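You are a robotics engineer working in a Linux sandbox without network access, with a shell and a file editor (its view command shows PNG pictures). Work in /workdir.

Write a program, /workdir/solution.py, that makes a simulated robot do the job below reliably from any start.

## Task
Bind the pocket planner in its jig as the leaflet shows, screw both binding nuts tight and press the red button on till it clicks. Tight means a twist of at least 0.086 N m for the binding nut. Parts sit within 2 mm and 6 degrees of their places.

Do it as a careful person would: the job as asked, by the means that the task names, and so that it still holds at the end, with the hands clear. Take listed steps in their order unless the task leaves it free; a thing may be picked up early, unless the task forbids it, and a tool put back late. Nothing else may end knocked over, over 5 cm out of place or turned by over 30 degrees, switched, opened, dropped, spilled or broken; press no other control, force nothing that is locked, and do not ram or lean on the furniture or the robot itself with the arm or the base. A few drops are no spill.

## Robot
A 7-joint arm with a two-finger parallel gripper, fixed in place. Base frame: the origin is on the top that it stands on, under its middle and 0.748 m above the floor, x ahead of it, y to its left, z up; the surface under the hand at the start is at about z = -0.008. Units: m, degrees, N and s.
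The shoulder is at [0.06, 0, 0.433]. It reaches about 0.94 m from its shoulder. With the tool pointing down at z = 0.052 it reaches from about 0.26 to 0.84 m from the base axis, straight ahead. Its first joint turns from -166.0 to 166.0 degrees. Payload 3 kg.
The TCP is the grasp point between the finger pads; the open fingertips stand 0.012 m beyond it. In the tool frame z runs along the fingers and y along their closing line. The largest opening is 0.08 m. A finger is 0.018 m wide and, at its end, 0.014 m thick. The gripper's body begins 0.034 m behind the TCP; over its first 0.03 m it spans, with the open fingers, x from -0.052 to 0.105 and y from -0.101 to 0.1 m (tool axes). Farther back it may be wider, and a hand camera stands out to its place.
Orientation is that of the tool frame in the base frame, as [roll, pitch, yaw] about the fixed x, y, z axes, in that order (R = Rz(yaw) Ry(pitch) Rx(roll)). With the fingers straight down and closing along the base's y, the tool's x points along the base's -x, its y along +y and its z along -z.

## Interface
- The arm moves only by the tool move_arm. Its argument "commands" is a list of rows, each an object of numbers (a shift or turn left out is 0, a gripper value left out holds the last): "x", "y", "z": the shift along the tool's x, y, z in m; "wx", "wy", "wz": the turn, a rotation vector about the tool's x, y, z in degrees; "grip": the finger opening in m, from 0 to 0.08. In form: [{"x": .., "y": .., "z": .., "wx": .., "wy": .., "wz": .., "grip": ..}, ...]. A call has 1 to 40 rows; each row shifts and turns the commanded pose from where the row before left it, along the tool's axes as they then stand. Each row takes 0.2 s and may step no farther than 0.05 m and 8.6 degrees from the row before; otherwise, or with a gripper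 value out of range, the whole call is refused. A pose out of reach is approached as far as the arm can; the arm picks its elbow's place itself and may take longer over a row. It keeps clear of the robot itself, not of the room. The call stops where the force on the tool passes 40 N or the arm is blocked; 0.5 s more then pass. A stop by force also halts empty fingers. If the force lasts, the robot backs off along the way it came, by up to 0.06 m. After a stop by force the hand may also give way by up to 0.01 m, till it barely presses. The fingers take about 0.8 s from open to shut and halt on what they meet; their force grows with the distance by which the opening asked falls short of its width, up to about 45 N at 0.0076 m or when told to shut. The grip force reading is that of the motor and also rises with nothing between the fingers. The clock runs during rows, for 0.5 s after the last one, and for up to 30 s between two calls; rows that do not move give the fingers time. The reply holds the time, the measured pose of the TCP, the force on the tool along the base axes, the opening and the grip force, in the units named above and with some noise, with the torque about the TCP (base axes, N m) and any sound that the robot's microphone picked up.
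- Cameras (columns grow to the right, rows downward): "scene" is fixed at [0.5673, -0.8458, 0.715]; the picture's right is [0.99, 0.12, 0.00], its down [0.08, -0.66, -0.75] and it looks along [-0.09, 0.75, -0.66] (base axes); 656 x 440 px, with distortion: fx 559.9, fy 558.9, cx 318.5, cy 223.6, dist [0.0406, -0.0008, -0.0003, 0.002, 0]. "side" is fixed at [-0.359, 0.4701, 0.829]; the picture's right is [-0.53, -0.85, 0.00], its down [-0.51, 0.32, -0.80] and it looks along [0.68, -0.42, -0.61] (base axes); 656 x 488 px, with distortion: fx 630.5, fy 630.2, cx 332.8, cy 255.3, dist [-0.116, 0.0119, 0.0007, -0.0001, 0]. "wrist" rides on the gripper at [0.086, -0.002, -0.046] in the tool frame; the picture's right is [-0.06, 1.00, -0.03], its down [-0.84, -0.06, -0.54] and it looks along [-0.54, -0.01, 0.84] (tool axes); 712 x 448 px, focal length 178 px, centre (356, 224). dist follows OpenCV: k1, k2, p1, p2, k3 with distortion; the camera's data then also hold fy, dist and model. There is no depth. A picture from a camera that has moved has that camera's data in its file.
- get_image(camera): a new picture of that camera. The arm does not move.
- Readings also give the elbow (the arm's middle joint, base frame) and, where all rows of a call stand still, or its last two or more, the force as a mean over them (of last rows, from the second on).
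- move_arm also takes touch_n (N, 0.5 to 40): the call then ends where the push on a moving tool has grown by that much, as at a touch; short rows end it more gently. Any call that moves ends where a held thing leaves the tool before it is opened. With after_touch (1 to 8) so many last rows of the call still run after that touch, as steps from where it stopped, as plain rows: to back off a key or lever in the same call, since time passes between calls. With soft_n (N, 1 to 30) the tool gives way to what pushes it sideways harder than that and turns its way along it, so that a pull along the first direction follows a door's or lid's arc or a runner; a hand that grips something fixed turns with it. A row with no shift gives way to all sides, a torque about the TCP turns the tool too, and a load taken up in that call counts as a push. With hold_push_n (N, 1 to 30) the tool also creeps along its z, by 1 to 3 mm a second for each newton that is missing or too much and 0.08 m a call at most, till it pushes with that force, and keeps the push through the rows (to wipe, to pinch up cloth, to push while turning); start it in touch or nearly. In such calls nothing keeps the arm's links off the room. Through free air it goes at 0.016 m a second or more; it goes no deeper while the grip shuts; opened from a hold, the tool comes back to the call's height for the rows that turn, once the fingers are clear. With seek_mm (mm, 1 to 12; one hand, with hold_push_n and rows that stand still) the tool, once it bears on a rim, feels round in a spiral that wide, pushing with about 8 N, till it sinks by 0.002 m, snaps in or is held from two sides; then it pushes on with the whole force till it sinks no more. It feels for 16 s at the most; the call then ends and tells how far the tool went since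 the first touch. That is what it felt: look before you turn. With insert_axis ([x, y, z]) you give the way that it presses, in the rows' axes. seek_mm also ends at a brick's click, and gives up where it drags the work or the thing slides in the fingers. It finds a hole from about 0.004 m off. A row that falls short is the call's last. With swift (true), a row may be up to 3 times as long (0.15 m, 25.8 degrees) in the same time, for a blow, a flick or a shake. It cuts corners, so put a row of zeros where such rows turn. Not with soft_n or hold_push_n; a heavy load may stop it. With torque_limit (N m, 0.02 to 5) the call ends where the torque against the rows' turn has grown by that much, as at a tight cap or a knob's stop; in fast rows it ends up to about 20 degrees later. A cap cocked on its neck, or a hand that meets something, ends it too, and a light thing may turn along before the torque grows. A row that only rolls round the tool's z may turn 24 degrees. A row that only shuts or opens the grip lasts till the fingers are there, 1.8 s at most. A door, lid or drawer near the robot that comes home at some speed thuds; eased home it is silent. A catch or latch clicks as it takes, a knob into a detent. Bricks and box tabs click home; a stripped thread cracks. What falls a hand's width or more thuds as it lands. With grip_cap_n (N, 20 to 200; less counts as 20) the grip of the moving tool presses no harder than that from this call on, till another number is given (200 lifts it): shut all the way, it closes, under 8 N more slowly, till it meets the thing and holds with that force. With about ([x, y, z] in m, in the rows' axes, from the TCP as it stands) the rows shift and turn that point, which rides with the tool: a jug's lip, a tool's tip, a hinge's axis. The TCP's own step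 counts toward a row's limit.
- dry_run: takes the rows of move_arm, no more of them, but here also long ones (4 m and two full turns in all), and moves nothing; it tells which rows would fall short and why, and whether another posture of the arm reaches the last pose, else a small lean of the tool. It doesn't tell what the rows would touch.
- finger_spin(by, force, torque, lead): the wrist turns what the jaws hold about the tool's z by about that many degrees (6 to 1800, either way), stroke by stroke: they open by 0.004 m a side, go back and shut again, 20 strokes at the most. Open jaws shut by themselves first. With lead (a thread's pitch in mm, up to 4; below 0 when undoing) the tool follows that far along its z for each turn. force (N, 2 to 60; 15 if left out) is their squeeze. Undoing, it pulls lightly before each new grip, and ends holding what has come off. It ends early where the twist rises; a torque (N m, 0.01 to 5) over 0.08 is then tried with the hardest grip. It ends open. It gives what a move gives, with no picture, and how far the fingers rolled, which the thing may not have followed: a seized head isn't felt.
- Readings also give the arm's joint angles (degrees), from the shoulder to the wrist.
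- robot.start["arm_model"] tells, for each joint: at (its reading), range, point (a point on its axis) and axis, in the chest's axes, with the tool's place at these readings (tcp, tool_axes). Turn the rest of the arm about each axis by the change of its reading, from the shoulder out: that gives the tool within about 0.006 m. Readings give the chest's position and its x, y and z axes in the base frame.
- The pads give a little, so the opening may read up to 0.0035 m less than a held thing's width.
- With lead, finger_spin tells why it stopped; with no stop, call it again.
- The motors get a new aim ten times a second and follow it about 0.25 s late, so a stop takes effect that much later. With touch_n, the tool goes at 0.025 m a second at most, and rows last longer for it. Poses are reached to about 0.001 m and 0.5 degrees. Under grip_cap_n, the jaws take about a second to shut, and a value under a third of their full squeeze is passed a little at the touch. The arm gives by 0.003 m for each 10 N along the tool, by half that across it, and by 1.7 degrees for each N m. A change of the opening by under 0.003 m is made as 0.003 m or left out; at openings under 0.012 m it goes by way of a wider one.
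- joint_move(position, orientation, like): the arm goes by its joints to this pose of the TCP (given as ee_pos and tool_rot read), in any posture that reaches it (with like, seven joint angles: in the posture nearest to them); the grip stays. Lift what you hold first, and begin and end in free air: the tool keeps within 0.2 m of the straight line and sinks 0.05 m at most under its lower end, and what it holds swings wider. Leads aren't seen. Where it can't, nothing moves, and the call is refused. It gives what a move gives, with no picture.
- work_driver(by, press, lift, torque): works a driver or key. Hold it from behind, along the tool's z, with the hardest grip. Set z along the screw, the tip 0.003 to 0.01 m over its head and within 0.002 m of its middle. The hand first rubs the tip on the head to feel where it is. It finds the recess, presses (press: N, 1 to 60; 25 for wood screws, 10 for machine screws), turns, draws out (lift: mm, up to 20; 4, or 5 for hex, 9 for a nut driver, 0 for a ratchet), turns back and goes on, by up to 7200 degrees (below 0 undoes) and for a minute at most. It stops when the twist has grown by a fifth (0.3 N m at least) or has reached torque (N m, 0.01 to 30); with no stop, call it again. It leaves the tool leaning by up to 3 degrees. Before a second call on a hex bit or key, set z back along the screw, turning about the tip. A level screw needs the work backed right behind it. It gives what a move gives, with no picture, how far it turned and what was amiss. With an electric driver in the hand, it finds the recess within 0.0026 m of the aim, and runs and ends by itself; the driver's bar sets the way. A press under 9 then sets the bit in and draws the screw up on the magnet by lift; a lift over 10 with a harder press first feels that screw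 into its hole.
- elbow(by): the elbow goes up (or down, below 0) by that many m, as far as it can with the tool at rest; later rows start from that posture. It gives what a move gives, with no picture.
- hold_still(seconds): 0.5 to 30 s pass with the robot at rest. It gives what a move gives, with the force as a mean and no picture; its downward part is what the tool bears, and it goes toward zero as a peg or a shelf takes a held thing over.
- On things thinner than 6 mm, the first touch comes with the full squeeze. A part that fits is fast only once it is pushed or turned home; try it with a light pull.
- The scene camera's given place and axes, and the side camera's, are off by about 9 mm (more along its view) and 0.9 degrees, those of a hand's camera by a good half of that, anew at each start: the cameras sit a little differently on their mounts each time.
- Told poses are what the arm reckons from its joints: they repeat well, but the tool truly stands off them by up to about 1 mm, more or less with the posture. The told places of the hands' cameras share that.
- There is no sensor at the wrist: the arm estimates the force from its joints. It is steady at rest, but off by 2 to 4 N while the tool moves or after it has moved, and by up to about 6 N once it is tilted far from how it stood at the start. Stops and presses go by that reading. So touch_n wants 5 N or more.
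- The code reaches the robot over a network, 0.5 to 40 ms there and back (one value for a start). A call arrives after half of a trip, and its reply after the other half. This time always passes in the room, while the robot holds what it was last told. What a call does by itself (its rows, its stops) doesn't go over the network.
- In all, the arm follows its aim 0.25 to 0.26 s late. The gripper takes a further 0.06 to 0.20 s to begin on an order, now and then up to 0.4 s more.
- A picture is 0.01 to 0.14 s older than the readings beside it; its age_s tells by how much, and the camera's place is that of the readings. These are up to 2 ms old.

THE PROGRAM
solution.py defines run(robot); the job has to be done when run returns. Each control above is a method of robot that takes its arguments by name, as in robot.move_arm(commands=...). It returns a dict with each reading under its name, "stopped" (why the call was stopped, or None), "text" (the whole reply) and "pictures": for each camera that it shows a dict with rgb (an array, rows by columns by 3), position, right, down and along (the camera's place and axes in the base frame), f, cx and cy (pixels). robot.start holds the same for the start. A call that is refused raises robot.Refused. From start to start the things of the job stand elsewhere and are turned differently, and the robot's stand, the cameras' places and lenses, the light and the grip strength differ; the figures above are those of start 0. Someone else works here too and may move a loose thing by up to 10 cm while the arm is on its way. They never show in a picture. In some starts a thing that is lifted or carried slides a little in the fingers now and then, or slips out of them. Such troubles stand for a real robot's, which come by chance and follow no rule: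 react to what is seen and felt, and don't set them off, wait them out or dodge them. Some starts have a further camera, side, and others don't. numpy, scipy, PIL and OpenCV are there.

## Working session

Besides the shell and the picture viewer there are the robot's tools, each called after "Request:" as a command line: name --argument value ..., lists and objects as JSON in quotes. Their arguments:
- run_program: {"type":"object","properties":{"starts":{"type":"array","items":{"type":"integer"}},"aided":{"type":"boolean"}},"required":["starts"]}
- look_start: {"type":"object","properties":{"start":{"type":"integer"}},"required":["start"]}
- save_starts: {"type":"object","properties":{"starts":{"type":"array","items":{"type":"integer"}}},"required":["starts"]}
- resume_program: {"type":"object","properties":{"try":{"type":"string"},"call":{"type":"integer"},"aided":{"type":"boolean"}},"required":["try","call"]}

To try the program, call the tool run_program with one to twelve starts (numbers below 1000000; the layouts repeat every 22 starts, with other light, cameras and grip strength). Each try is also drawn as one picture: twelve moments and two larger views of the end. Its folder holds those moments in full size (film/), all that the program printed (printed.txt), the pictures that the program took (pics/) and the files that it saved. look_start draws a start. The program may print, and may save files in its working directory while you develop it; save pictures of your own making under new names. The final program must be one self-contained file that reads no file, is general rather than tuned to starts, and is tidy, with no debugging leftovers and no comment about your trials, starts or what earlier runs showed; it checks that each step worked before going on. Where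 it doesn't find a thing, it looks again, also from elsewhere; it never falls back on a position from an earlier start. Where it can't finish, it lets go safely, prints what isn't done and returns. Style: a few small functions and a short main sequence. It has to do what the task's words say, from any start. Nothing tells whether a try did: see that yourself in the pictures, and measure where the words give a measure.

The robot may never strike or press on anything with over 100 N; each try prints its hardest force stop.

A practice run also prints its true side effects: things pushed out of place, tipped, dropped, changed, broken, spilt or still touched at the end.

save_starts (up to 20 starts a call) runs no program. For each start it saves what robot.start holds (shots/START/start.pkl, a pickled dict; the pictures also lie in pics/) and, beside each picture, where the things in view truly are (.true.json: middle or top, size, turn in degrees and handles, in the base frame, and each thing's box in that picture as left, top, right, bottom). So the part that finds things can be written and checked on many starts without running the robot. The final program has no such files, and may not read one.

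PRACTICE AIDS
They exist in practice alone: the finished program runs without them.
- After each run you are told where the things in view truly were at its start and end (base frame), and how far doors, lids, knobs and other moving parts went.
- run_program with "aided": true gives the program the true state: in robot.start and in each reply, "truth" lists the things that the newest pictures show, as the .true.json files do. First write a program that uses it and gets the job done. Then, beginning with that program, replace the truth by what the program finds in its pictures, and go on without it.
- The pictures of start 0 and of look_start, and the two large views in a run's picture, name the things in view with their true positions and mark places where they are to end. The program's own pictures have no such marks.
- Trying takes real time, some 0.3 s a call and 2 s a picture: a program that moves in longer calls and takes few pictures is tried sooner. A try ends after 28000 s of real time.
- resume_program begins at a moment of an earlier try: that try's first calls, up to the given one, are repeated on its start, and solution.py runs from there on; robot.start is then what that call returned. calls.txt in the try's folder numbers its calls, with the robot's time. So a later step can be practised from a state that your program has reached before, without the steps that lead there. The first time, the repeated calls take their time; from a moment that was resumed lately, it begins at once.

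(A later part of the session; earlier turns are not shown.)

```bash
cd /workdir && ls && cat src/10_head.py src/20_models.py src/30_vision.py
```

```text
build.sh
crop.py
dv.py
e1.py
e2.py
exp_base.py
logwrap.py
mfit.py
mont.py
old
pics
runs
shots
solution.py
src
start0
t1.py
t10.py
t11.py
t2.py
t3.py
t4.py
t5.py
t6.py
t7.py
t8.py
t9.py
tmp
truth.py
vt.py
"""Bind the pocket planner: stack it in the jig, screw on the nuts, press on the button.

Every part is measured by fitting the edges of a small model to the hand camera's pictures.
Poses are 4 x 4 matrices in metres. Models are in nominal millimetres, with z up from the
part's underside; their true scale is measured together with the camera's mount.
"""
from collections import namedtuple
from itertools import product

import cv2
import numpy as np
from numpy.linalg import inv, norm
from scipy.optimize import linear_sum_assignment
from scipy.spatial.transform import Rotation


class Trouble(Exception):
    """A step did not work."""


# ---------------------------------------------------------------- geometry

def shift(x=0.0, y=0.0, z=0.0):
    pose = np.eye(4)
    pose[:3, 3] = x, y, z
    return pose


def turn(x=0.0, y=0.0, z=0.0):
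    """The turn by a rotation vector in degrees."""
    pose = np.eye(4)
    pose[:3, :3] = Rotation.from_rotvec([x, y, z], degrees=True).as_matrix()
    return pose


def apply(pose, points):
    return np.asarray(points, float) @ pose[:3, :3].T + pose[:3, 3]


def place(pose):
    return pose[:3, 3]


def rotvec(pose):
    return Rotation.from_matrix(pose[:3, :3]).as_rotvec(degrees=True)


def bearing(vector):
    return np.degrees(np.arctan2(vector[1], vector[0]))


def heading(pose):
    return bearing(pose[:2, 0])


def unit(vectors):
    return vectors / (norm(vectors, axis=-1, keepdims=True) + 1e-12)


def at_height(points, z):
    return np.column_stack([points, np.full(len(points), z)])


def levelled(pose):
    return shift(*place(pose)) @ turn(z=heading(pose))


def slant(pose):
    return np.degrees(np.arccos(min(pose[2, 2], 1)))


def apart(first, second):
    """The level distance between two poses."""
    return norm((place(first) - place(second))[:2])


def raised(pose, height):
    return shift(z=height) @ pose


# ---------------------------------------------------------------- models

Prism = namedtuple("Prism", "outline bottom top solid", defaults=[True])


def slab(half_x, half_y, bottom, top):
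    return Prism(np.array([(-1, -1), (1, -1), (1, 1), (-1, 1)]) * [half_x, half_y], bottom, top)


def rod(centre, radius, bottom, top):
    angles = np.radians(np.arange(0, 360, 15))
    return Prism(centre + radius * np.c_[np.cos(angles), np.sin(angles)], bottom, top)


def punched(thickness):
    holes = [Prism(rod(post, 3.35, 0, 0).outline[::-1], 0, thickness, False) for post in POSTS]
    return [slab(27.75, 49.7, 0, thickness)] + holes


def posts(bottom):
    return [prism for post in POSTS for prism in (rod(post, 2.48, bottom, 40.9), rod(post, 1.46, POST_TOP, POST_TOP))]


def guide(side_x, side_y):
    corner = [(28.9, 37), (34.4, 37), (34.4, 56.4), (17, 56.4), (17, 50.9), (28.9, 50.9)]
    return Prism((np.array(corner) * [side_x, side_y])[::side_x * side_y], -8, 5)


POSTS, POST_TOP, STUD, GUIDE_TOP = [(-19, 30), (-19, -30)], 42.2, (12, 0), 5
JIG = [slab(59.55, 79.6, -25.3, -8.15), slab(22.7, 44.7, -8, 0)] + [guide(*s) for s in product((1, -1), (1, -1))]
BACK = [slab(27.75, 49.7, 0, 3)] + posts(3)
FRONT = punched(3) + [rod(STUD, 3, 3, 6.5)]
PAGE, DIVIDER = punched(4), punched(1.6)
NUT, BUTTON = [rod((0, 0), 9, 0, 11)], [rod((0, 0), 8, 0, 9)]

# Rough tints: log of red / green, log of blue / green, a third of the log of brightness.
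TINTS = {"cover": (-0.35, 0.3, -0.7), "page": (0.04, -0.09, 0), "pink": (0.92, 0.14, -0.1),
         "purple": (0.63, 0.78, -0.2), "green": (-0.6, -1.08, -0.3), "yellow": (0.3, -1.78, -0.1),
         "orange": (0.91, -1.35, -0.1)}
DIVIDERS = list(TINTS)[2:]
Sheet = namedtuple("Sheet", "name colour model")


# ---------------------------------------------------------------- seeing

class Calibration:
    """How the hand camera truly sits, and how many metres a model's millimetre is."""

    def __init__(self):
        self.mount, self.mm = np.eye(4), 0.001


class View:
    """A picture and its camera; `blocks` are corner sets of what hides the scene in it."""

    def __init__(self, picture, calibration, blocks=()):
        self.rgb, self.focal, self.calibration = picture["rgb"], picture["f"], calibration
        self.centre = np.array([picture["cx"], picture["cy"]]) - 0.5
        self.told = shift(*picture["position"])
        axes = np.c_[picture["right"], picture["down"], picture["along"]]
        self.told[:3, :3] = Rotation.from_matrix(axes).as_matrix()
        self.light = cv2.GaussianBlur((self.rgb.astype(np.float32) / 255) ** 2.2, (0, 0), 0.6)
        self.hidden = np.pad(np.zeros_like(self.rgb[3:-3, 3:-3, 0]), 3, constant_values=1)
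        for corners in blocks:
            self.paint(self.hidden, corners, 5)

    @property
    def pose(self):
        return self.told @ self.calibration.mount

    def pixels(self, points):
        local = apply(inv(self.pose), points)
        return local[..., :2] / np.maximum(local[..., 2:], 0.005) * self.focal + self.centre

    def rays(self, pixels):
        return unit(at_height((pixels - self.centre) / self.focal, 1)) @ self.pose[:3, :3].T

    def paint(self, mask, points, rim):
        hull = cv2.convexHull(np.round(self.pixels(points)).astype(np.int32))
        cv2.fillConvexPoly(mask, hull, 1)
        cv2.polylines(mask, [hull], True, 1, rim)


def sample(image, pixels, how=cv2.INTER_CUBIC):
    grid = pixels.astype(np.float32).reshape(len(pixels), -1, 2)
    values = cv2.remap(image, grid, None, how, borderMode=cv2.BORDER_REPLICATE)
    return values.reshape(pixels.shape[:-1] + image.shape[2:])


def prism_edges(view, prism, frame):
    """Rows of point, direction and doubt (pixels) along the edges that face the camera."""
    eye = apply(inv(frame), place(view.pose))
    corners, height = prism.outline, prism.top - prism.bottom
    sides = np.roll(corners, -1, 0) - corners
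    faces = ((eye[:2] - corners) * sides[:, ::-1]) @ [1, -1] > 0
    counts = np.maximum(norm(sides, axis=1) // 2.5, 1).astype(int)
    side = np.repeat(np.arange(len(sides)), counts)
    spots = corners[side] + sides[side] * np.concatenate([(np.arange(n) + 0.5) / n for n in counts])[:, None]
    top, bottom = at_height(spots, prism.top), at_height(spots, prism.bottom)
    along = at_height(unit(sides[side]), 0)
    wall = abs(unit(np.cross(top - eye, along))[:, 2]) * height * view.focal / norm(top - eye, axis=1)
    wall *= faces[side]
    if not prism.solid:
        exits = spots + (eye[:2] - spots) * height / eye[2] - corners.mean(0)
        wall *= norm(exits, axis=1) < norm(spots - corners.mean(0), axis=1)
    wide, sharp = wall > 3, np.zeros(len(wall))
    rows = [np.c_[top, along, sharp][wide | (wall == 0)], np.c_[bottom, along, sharp][wide],
            np.c_[(top + bottom) / 2, along, wall / 2][~wide & (wall > 0)]]
    for i in np.nonzero(faces != np.roll(faces, 1))[0] if wall.max() > 6 and prism.solid else ():
        rows += [[[*corners[i], z, 0, 0, 1, 0]] for z in np.arange(prism.bottom + 2, prism.top - 1, 2)]
    return np.vstack(rows)


def model_edges(view, model, pose):
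    """The unhidden edge points of a model: places, directions, doubts and prism numbers."""
    frame = pose @ np.diag([view.calibration.mm] * 3 + [1])
    hidden, rows = view.hidden.copy(), []
    for number, prism in reversed(list(enumerate(model))):
        edges = prism_edges(view, prism, frame)
        free = sample(hidden, view.pixels(apply(frame, edges[:, :3])), cv2.INTER_NEAREST) == 0
        rows.append(at_height(edges[free], number))
        if prism.solid:
            view.paint(hidden, apply(frame, prism_corners(prism)), 3)
    rows = np.vstack(rows)
    return apply(frame, rows[:, :3]), rows[:, 3:6] @ pose[:3, :3].T, rows[:, 6], rows[:, 7]


def prism_corners(prism):
    return np.vstack([at_height(prism.outline, z) for z in (prism.bottom, prism.top)])


def find_edges(view, points, directions, reach):
    """Seek each edge across its direction: unit normals, offsets (NaN for none) and contrasts."""
    pixels = view.pixels(points)
    along = unit(view.pixels(points + 1e-4 * directions) - pixels)
    across, steps = along[:, ::-1] * [-1, 1], np.arange(-reach - 1, reach + 1.1, 0.5)
    line = pixels[:, None] + across[:, None] * steps[:, None]
    before, middle, after = (sample(view.light, line + k * along[:, None]) for k in (-1, 0, 1))
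    profile = np.maximum(before + middle + after, 0) / 3
    slope = profile[:, 2:] - profile[:, :-2]
    rise, level = norm(slope, axis=2), profile[:, 2:-2].mean(2) + 0.004
    left, peak, right = rise[:, :-2], rise[:, 1:-1], rise[:, 2:]
    strength = peak / level ** 0.55
    good = (peak >= left) & (peak > right) & (strength > 0.03) & (peak > norm(after - before, axis=2)[:, 2:-2])
    merit = good * np.sqrt(strength) * np.exp(-0.5 * (steps[2:-2] / reach) ** 2)
    best = np.arange(len(points)), merit.argmax(1)
    offsets = steps[2:-2] + 0.25 * (left - right) / np.minimum(left - 2 * peak + right, -1e-9)
    contrast = np.tanh(2 * slope[:, 1:-1].mean(2) / level)
    return across, np.where(good[best], offsets[best], np.nan), contrast[best]


def edge_equations(view, model, pose, reach):
    """Rows of: slopes by pose (6), camera mount (6), scale and glare; offset, doubt, prism."""
    points, directions, doubts, numbers = model_edges(view, model, pose)
    if not len(points):
        return np.zeros((0, 17))
    across, offsets, contrast = find_edges(view, points, directions, reach)
    local, arms = apply(inv(view.pose), points), points - place(pose)
    pull = np.c_[across, -(across * local[:, :2]).sum(1) / local[:, 2]] * view.focal / local[:, 2:]
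    world = pull @ view.pose[:3, :3].T
    return np.c_[world, np.radians(np.cross(arms, world)), -pull, np.radians(np.cross(pull, local)),
                 (arms * world).sum(1), -contrast, offsets + 0.1 * contrast, doubts, numbers]


Fit = namedtuple("Fit", "pose body detail")


def fit(views, model, pose, rise=0.01, tilt=0.0, reach=6, calibrate=False):
    """Fit a model to the views. `rise` and `tilt` say how unsure its height and level are.

    The result tells which share of the edges was found, of its body and of its details.
    """
    calibration = views[0].calibration
    freedom = np.r_[0.02, 0.02, rise, tilt, tilt, 20, np.repeat([0.005, 1, 0.05], [3, 3, 1]) * calibrate, 0.1]
    total = np.zeros(14)
    for span in np.round(2 * np.geomspace(reach, 1.5, 6)) / 2:
        rows = np.vstack([edge_equations(view, model, pose, span) for view in views])
        found = rows[np.isfinite(rows[:, 14])]
        slopes, offsets, step = found[:, :14] * freedom, found[:, 14], np.zeros(14)
        for spread in np.geomspace(span, span / 5, 5):
            weighted = slopes.T / (spread ** 2 + found[:, 15] ** 2 + (offsets - slopes @ step) ** 2) / 4
            step = np.linalg.solve(weighted @ slopes + np.eye(14), weighted @ offsets - total)
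        total[:13] += step[:13]
        step = step * freedom
        pose = shift(*place(pose) + step[:3]) @ turn(*step[3:6]) @ shift(*-place(pose)) @ pose
        calibration.mount = calibration.mount @ shift(*step[6:9]) @ turn(*step[9:12])
        calibration.mm *= 1 + step[12]
    hits = abs(rows[:, 14] - rows[:, 13] * step[13]) < 0.8 + rows[:, 15]
    body = rows[:, 16] == 0
    return Fit(pose, hits[body].sum() / max(body.sum(), 20), hits[~body].sum() / max((~body).sum(), 20))


def plan_view(view, centre, radius, pitch):
    """The level plane round `centre` as seen from above: its points, colours and hidden parts."""
    steps = np.arange(-radius, radius, pitch)
    points = centre + np.stack([*np.meshgrid(steps, steps), np.zeros((len(steps),) * 2)], -1)
    pixels = view.pixels(points)
    return points, sample(view.light, pixels, cv2.INTER_LINEAR), sample(view.hidden, pixels, cv2.INTER_NEAREST)


def search(view, model, centre, radius, count):
    """The level poses within `radius` of `centre` at which the model's outline matches best."""
    mm, body = view.calibration.mm, model[0]
    size = norm(body.outline, axis=1).max()
    half = int(np.clip(size / 1.6, 10, 50))
    pitch, lift = size * mm / half, np.array([0, 0, body.top * mm])
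    points, light, hidden = plan_view(view, centre + lift, radius + size * mm, pitch)
    shade = cv2.GaussianBlur(np.log(light + 0.01), (0, 0), 1)
    slope = cv2.Sobel(shade, -1, 1, 0) + 1j * cv2.Sobel(shade, -1, 0, 1)
    slope = (slope - 0.6 * slope.mean(2, keepdims=True)) ** 2
    field = slope.sum(2) / (abs(slope).sum(2) + 0.05) * (hidden == 0)
    field = np.dstack([field.real, field.imag]).astype(np.float32)
    outline = body.outline @ [1, 1j] * mm / pitch
    sides = np.roll(outline, -1) - outline
    spots = outline + sides * np.linspace(0.05, 0.95, 24)[:, None]
    yaws, scores = np.arange(0, 180 if len(outline) == 4 else 1, 3), []
    for spin in np.exp(1j * np.radians(yaws)):
        kernel, cells = np.zeros((2 * half + 1,) * 2, complex), np.round(spots * spin) + half * (1 + 1j)
        np.add.at(kernel, (cells.imag.astype(int), cells.real.astype(int)), -(sides * spin / abs(sides)) ** 2)
        kernel = np.dstack([kernel.real, kernel.imag]).astype(np.float32) / spots.size
        scores.append(cv2.matchTemplate(field, kernel, cv2.TM_CCORR))
    best, which = np.max(scores, 0), np.argmax(scores, 0)
    peaks = np.argwhere((best == cv2.dilate(best, np.ones((7, 7)))) & (best > 0.25))
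    peaks = sorted(map(tuple, peaks), key=lambda peak: -best[peak])[:count]
    return [shift(*points[i + half, j + half] - lift) @ turn(z=yaws[which[i, j]]) for i, j in peaks]


def quality(found):
    return found.body + found.detail


def both_ways(poses):
    return [pose @ turn(z=flip) for pose in poses for flip in (0, 180)]


def tints_at(view, points):
    """The tint at each point, NaN where it is hidden."""
    pixels = view.pixels(points)
    shade = np.log(sample(view.light, pixels, cv2.INTER_LINEAR) + 0.01)
    tints = np.stack([shade[..., 0] - shade[..., 1], shade[..., 2] - shade[..., 1], shade.max(-1) / 3], -1)
    return np.where(sample(view.hidden, pixels, cv2.INTER_NEAREST)[..., None], np.nan, tints)


def sheet_tint(view, pose):
    """The tint of a sheet's face, or None if it is hidden or not of one colour."""
    face = at_height(list(product(range(-12, 21, 4), range(-42, 43, 6))), 2) * view.calibration.mm
    tints = tints_at(view, apply(pose, face))
    tints = tints[np.isfinite(tints[:, 0])]
    if len(tints) < len(face) / 2:
        return None
    tint = np.median(tints, 0)
    return tint if np.percentile(norm((tints - tint)[:, :2], axis=1), 70) < 0.22 else None


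def see_sheets(views, centre, radius):
    """Fits and tints of the sheets in some distant views, each sheet once."""
    seen, kept = [], []
    for view in views:
        for guess in search(view, PAGE, centre, radius, 24):
            found = max((fit([view], DIVIDER, pose, tilt=4, reach=3) for pose in both_ways([guess])), key=quality)
            seen.append((found, sheet_tint(view, found.pose)))
    for found, tint in sorted(seen, key=lambda pair: -quality(pair[0]) - pair[0].body):
        if found.body > 0.7 and tint is not None and all(apart(found.pose, f.pose) > 0.03 for f, _ in kept):
            kept.append((found, tint))
    return kept


def stereo_points(first, second):
    """Where the features that two views share are."""
    sift = cv2.SIFT_create(contrastThreshold=0.02)
    (spots, looks), (twins, twin_looks) = (sift.detectAndCompute(v.rgb, 1 - v.hidden) for v in (first, second))
    pairs = [a for a, b in cv2.BFMatcher().knnMatch(looks, twin_looks, k=2) if a.distance < 0.8 * b.distance]
    rays = first.rays(np.array([spots[pair.queryIdx].pt for pair in pairs]))
    others = second.rays(np.array([twins[pair.trainIdx].pt for pair in pairs]))
    base, normals = place(second.pose) - place(first.pose), np.cross(rays, others)
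    depths = (np.cross(base, others) * normals).sum(1) / (normals ** 2).sum(1)
    return (place(first.pose) + rays * depths[:, None])[(abs(unit(normals) @ base) < 0.003) & (depths > 0.1)]


def leaning_plane(points, desk):
    """The leaning plane that holds the most points: origin on the desk, y up it, z out of its face."""
    a, b, c = points[np.random.default_rng(0).integers(len(points), size=(3, 1000))]
    normals = unit(np.cross(b - a, c - a))
    near = (abs(((points[:, None] - a) * normals).sum(2)) < 0.004) & (abs(abs(normals[:, 2]) - 0.5) < 0.3)
    face = points[near[:, near.sum(0).argmax()]]
    if len(face) < 20:
        return None
    normal = np.linalg.svd(face - face.mean(0))[2][2]
    normal *= np.sign(normal[2])
    pose = shift(*face.mean(0)) @ turn(z=bearing(normal) + 90) @ turn(x=np.degrees(np.arccos(normal[2])))
    return pose @ shift(y=(desk - pose[2, 3]) / pose[2, 1])


def read_dividers(views, leaflet):
    """The colours that the leaflet's steps 4, 6, 8, 10 and 12 add, or None if they can't be read."""
    steps = np.array([(0, 0.243), (0.142, 0.243), (-0.142, 0.154), (0, 0.154), (0.142, 0.154)])
    patch = steps[:, None] + np.array(list(product((-0.005, 0, 0.005), repeat=2)))
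    inks, readings = np.array([TINTS[colour][:2] for colour in DIVIDERS]), []
    for x, y in product(np.arange(-0.2, 0.2, 0.004), np.arange(-0.024, 0.025, 0.004)):
        points = apply(leaflet @ shift(x, y), at_height(patch.reshape(-1, 2), 0)).reshape(5, -1, 3)
        tints = np.array([tints_at(view, points)[..., :2] for view in views])
        costs = np.nan_to_num(norm(tints[..., None, :] - inks, axis=-1).mean(2), nan=1).min(0)
        readings.append((costs[linear_sum_assignment(costs ** 2)].mean(), linear_sum_assignment(costs ** 2)[1]))
    cost, order = min(readings, key=lambda reading: reading[0])
    say('read', cost, order)
    return [DIVIDERS[index] for index in order] if cost < 0.8 else None
```

```bash
cd /workdir && cat src/40_arm.py src/50_place.py
```

```text
# ---------------------------------------------------------------- moving

SHOULDER = np.array([0.06, 0, 0.433])
DOWN = turn(x=180)
FINGERTIP = 0.012
PALM = np.array(list(product((-0.025, 0.02), (-0.1, 0, 0.1), (-0.034, -0.064))))
BRACKETS = np.array(list(product((-0.052, 0.105), (-0.025, 0.025), (-0.034, -0.064))))


def hand_at(position, yaw, lean=0.0):
    """The tool pointing down with its camera toward `yaw`; a positive lean raises the camera."""
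    return shift(*position) @ turn(z=yaw) @ DOWN @ turn(y=lean)


def azimuth(pose):
    return bearing(place(pose) - SHOULDER)


def distance(pose):
    return apart(pose, shift(*SHOULDER))


def polar(angle, radius, z):
    return np.array([SHOULDER[0] + radius * np.cos(np.radians(angle)), radius * np.sin(np.radians(angle)), z])


def overstretched(hand):
    wrist = apply(inv(hand), SHOULDER) + [0, 0, 0.207]
    return np.hypot(norm(wrist[:2]) - 0.088, wrist[2]) > 0.715


def fingers(opening):
    """The corners of both fingers in the tool's frame."""
    section = [(0, FINGERTIP), (0.014, FINGERTIP), (0, -0.04), (0.028, -0.04)]
    return np.array([[(x, side * (opening / 2 + y), z) for x in (-0.009, 0.009) for y, z in section]
                     for side in (1, -1)])


class Arm:
    """The robot's controls, worked by poses in the base frame."""

    def __init__(self, robot):
        self.robot, self.reply, self.calibration = robot, robot.start, Calibration()
        self.aim = self.pose

    @property
    def pose(self):
        angles = Rotation.from_euler("xyz", self.reply["tool_rot"], degrees=True)
        return shift(*self.reply["ee_pos"]) @ turn(*angles.as_rotvec(degrees=True))

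    def path(self, goals, step=0.04, twist=8):
        """Poses along straight lines through the goals, turning the way that the wrist has room."""
        path, wrist = [self.aim], self.reply["joint angles"][6]
        for goal in goals:
            start = path[-1]
            spin = (heading(goal) - heading(start) + 180) % 360 - 180
            wrist += azimuth(goal) - azimuth(start)
            if not -225 < wrist - spin < 135:
                spin += 360 * np.sign(wrist - spin)
            wrist -= spin
            way, rest = place(goal) - place(start), rotvec(inv(turn(z=spin) @ start) @ goal)
            count = int(max(norm(way) / step, (abs(spin) + norm(rest)) / twist)) + 1
            path += [shift(*place(start) + t * way) @ turn(z=t * spin) @ shift(*-place(start)) @ start
                     @ turn(*t * rest) for t in np.arange(1, count + 1) / count]
        return path

    def rows(self, goals, step, twist):
        path = self.path(goals, step, twist)
        steps = [inv(a) @ b for a, b in zip(path, path[1:])]
        return [dict(zip(("x", "y", "z", "wx", "wy", "wz"), map(float, [*place(s), *rotvec(s)]))) for s in steps]

    def try_move(self, *goals, step=0.04, rest=0, **options):
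        """Go through the goals; false if something stopped the tool on its way."""
        rows = self.rows(goals, step, 8) + [{"x": 0}] * rest
        for first in range(0, len(rows), 40):
            self.reply = self.robot.move_arm(commands=rows[first:first + 40], **options)
            if self.reply["stopped"]:
                self.aim = self.pose
                return False
        self.aim = goals[-1]
        return True

    def move(self, *goals, **options):
        """Go through the goals in free air and come to rest."""
        arrived = self.try_move(*goals, rest=2, **options)
        miss = inv(self.aim) @ self.pose
        if not arrived or norm(place(miss)) > 0.006 or norm(rotvec(miss)) > 4:
            self.aim = self.pose
            raise Trouble(self.reply["stopped"] or "the arm fell short")

    def feel(self, goal, force=5):
        """Creep toward the goal; false if the tool met something first."""
        return self.try_move(goal, step=0.0012, rest=1, touch_n=force)

    def reaches(self, *goals):
        return "fall short" not in self.robot.dry_run(commands=self.rows(goals, 0.2, 30))["text"]

    def settle(self, goal):
        """Come down onto the goal from just above it until friction in the joints leaves little error."""
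        lead = np.zeros(2)
        for _ in range(5):
            self.move(shift(*lead, 0.008) @ goal, shift(*lead) @ goal)
            error = (place(self.pose) - place(goal))[:2]
            say('      settle', error * 1e3)
            if norm(error) < 0.00035:
                return
            lead -= 0.6 * error

    def stir(self, centre):
        """Circle round `centre` in a shrinking spiral."""
        radii = np.linspace(0.0024, 0.0006, 18)
        self.try_move(centre, *[shift(r * np.cos(k), r * np.sin(k)) @ centre for k, r in enumerate(radii)], centre)

    def grip(self, opening, force=20):
        self.reply = self.robot.move_arm(commands=[{"grip": float(np.clip(opening, 0, 0.08))}], grip_cap_n=force)
        return self.reply["opening"]

    def look(self):
        """A picture from the hand camera."""
        blocks = [apply(self.pose, block) for block in (*fingers(self.reply["opening"]), PALM[::2])]
        return View(self.robot.get_image(camera="wrist")["pictures"]["wrist"], self.calibration, blocks)


# ---------------------------------------------------------------- the workplace

OVERVIEW_HEIGHT = 0.42


class Workplace:
    """Where the jig, the leaflet and the loose sheets are, and safe ways between them."""

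    def __init__(self, arm):
        self.arm, self.jig, self.leaflet = arm, None, None
        self.tints, self.loose, self.stack = dict(TINTS), [], 0

    @property
    def mm(self):
        return self.arm.calibration.mm

    @property
    def desk(self):
        return self.jig[2, 3] - 28 * self.mm

    def from_above(self, target, back, swing=0.0):
        """A picture from high up, `back` metres nearer to the robot than the target."""
        angle, radius = azimuth(target) + swing, max(distance(target), 0.47) - back
        self.arm.move(raised(self.arm.aim, max(0.38 - self.arm.aim[2, 3], 0)),
                      hand_at(polar(angle, radius, OVERVIEW_HEIGHT), angle + 180, 10))
        return self.arm.look()

    def overview(self, swing=0.0):
        return [self.from_above(self.jig, back, swing) for back in (0, 0.12, 0.2)]

    def find_work(self):
        """The middle of the sheets that the cameras show at the start."""
        views = [View(picture, Calibration()) for picture in self.arm.robot.start["pictures"].values()]
        sheets = [found for found, _ in see_sheets(views, np.array([0.35, 0, 0.01]), 0.7) if found.body > 0.85]
        say('work', len(sheets))
        return shift(*np.median([place(found.pose) for found in sheets], 0)) if sheets else self.arm.pose

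    def find_jig(self, work):
        for back, swing in (0.1, 0), (0.2, 0), (0.1, 12), (0.1, -12):
            view = self.from_above(work, back, swing)
            guesses = search(view, JIG, np.array([*place(work)[:2], 0.02]), 0.4, 8)
            found = max((fit([view], JIG, guess, rise=0.03, reach=3) for guess in guesses), key=quality, default=None)
            if found and found.body > 0.8 and found.detail > 0.5:
                return found.pose
        raise Trouble("the jig is not to be seen")

    def see_jig(self, view, rise=0.0):
        """Bring the jig's pose up to date from a view; false if the view doesn't show it."""
        def fitted(guess):
            clear = view.hidden.copy()
            if self.stack:
                view.paint(view.hidden, apply(guess, prism_corners(slab(29, 59, 0, self.stack)) * self.mm), 3)
            found, view.hidden = fit([view], JIG, guess, rise=rise, reach=8), clear
            return found

        found = fitted(self.jig)
        if found.body < 0.85:
            guesses = search(view, JIG, place(self.jig), 0.13, 6)
            found = max([found, *map(fitted, guesses)], key=quality)
        say('    jig', err(found.pose, self.jig)[[0, 1, 2, 5]], found.body, found.detail)
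        if found.body < 0.65:
            return False
        self.jig = max(both_ways([found.pose]), key=lambda pose: pose[:3, 0] @ self.jig[:3, 0])
        return True

    def touch_bed(self, yaw):
        """The height of the jig's bed, felt with the shut fingers."""
        self.arm.grip(0)
        self.arm.move(hand_at(place(self.jig) + [0, 0, 0.045], yaw))
        self.arm.feel(raised(self.arm.aim, -0.07))
        height = self.arm.pose[2, 3] - FINGERTIP
        self.arm.move(raised(self.arm.aim, 0.05))
        self.arm.grip(0.08)
        return height

    def calibrate(self):
        """Measure the camera's mount and the parts' scale on the jig; false if the views disagree."""
        arm, yaw = self.arm, azimuth(self.jig) + 180
        arm.move(hand_at(place(self.jig) + [0, 0, 0.22], yaw, 20))
        views = [arm.look()]
        if not self.see_jig(views[0], rise=0.03):
            return False
        eye = place(views[0].pose)
        scale = (eye[2] - self.touch_bed(yaw)) / (eye[2] - self.jig[2, 3])
        self.jig[:3, 3] = eye + (place(self.jig) - eye) * scale
        arm.calibration.mm *= scale
        for height, spin in (0.13, 0), (0.06, 0), (0.1, -60), (0.1, 40), (0.1, 130):
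            arm.move(hand_at(place(self.jig) + [0, 0, height], yaw + spin))
            views.append(arm.look())
            for reach in 16, 5:
                self.jig = levelled(fit(views, JIG, self.jig, rise=0, tilt=0.1, reach=reach, calibrate=True).pose)
        checks = [fit([view], JIG, self.jig, rise=0, reach=3) for view in views]
        say('cal', self.mm * 1e3, place(self.jig) * 1e3, place(arm.calibration.mount) * 1e3, rotvec(arm.calibration.mount), np.array([(c.body, apart(c.pose, self.jig) * 1e3) for c in checks]).T.ravel())
        return all(check.body > 0.65 and apart(check.pose, self.jig) < 0.0015 for check in checks)

    def survey(self):
        """Find the jig and the leaflet; gives the order of the dividers that the leaflet shows."""
        work = self.find_work()
        for _ in range(4):
            self.arm.calibration = Calibration()
            self.jig = work = self.find_jig(work)
            if self.calibrate():
                break
        else:
            raise Trouble("the jig could not be measured")
        for swing in 0, 10, -10:
            views = self.overview(swing)
            points = np.vstack([stereo_points(*pair) for pair in zip(views, views[1:])])
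            points = points[(points[:, 2] > self.desk + 0.05) & (norm(points - place(self.jig), axis=1) < 0.5)]
            self.leaflet = leaning_plane(points, self.desk) if len(points) else None
            say('leaflet', len(points), self.leaflet is not None and (heading(self.leaflet), 90 - slant(self.leaflet), apply(inv(levelled(self.leaflet)), place(self.jig))))
            order = self.leaflet is not None and read_dividers(views, self.leaflet)
            if order and self.take_stock(views):
                self.jig = max(both_ways([self.jig]), key=lambda pose: pose[:3, 0] @ self.leaflet[:3, 0])
                return order
        raise Trouble("the leaflet and the sheets could not be made out")

    def take_stock(self, views):
        """Tell the twelve sheets apart and learn how their colours look here; false if some are missing."""
        seen = see_sheets(views, place(self.jig) - [0, 0, 0.012], 0.5)
        colours = ["cover"] * 2 + ["page"] * 5 + DIVIDERS
        if len(seen) < len(colours):
            return False
        costs = np.array([[norm(tint - TINTS[colour]) ** 2 - quality(found) - found.body for found, tint in seen]
                          for colour in colours])
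        chosen = [(colour, *seen[index]) for colour, index in zip(colours, linear_sum_assignment(costs)[1])]
        say('stock', len(seen), [(c, int(f.body * 100), int(f.detail * 100), round(float(norm(t - TINTS[c])), 2)) for c, f, t in chosen], [(int(f.body * 100), int(f.detail * 100)) for f, t in seen if not any(f is c[1] for c in chosen)])
        self.loose = [(colour, found.pose) for colour, found, _ in chosen]
        self.tints = {colour: np.mean([tint for c, _, tint in chosen if c == colour], 0) for colour in TINTS}
        return True

    def colour_of(self, tint):
        return tint is not None and min(self.tints, key=lambda colour: norm(self.tints[colour] - tint))

    def clear(self, hand):
        """Whether the hand's body keeps off the leaflet."""
        corners = apply(inv(self.leaflet) @ hand, np.vstack([PALM, BRACKETS]))
        return not ((corners[:, 2] < 0.008) & (abs(corners[:, 0]) < 0.27)).any()

    def route(self, goal):
        """Up, across at the least safe height, and down to the goal."""
        for height in self.desk + np.array([0.095, 0.13, 0.17, 0.22]):
            ends = [raised(pose, max(height - pose[2, 3], 0)) for pose in (self.arm.aim, goal)]
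            if all(self.clear(pose) for pose in self.arm.path(ends) if pose[2, 3] > height - 0.001):
                break
        return [*ends, goal]

    def travel(self, goal):
        self.arm.move(*self.route(goal))

    def view_of(self, target, yaw=None, height=0.1):
        """A picture from close above the target."""
        for rise in np.arange(4) * 0.03:
            hand = hand_at(place(target), azimuth(target) + 180 if yaw is None else yaw) @ shift(-0.045)
            spot = polar(azimuth(hand), np.clip(distance(hand), 0.27, 0.72), target[2, 3] + height + rise)
            hand = hand_at(spot, heading(hand), 12)
            if self.clear(hand):
                break
        self.travel(hand)
        return self.arm.look()
```

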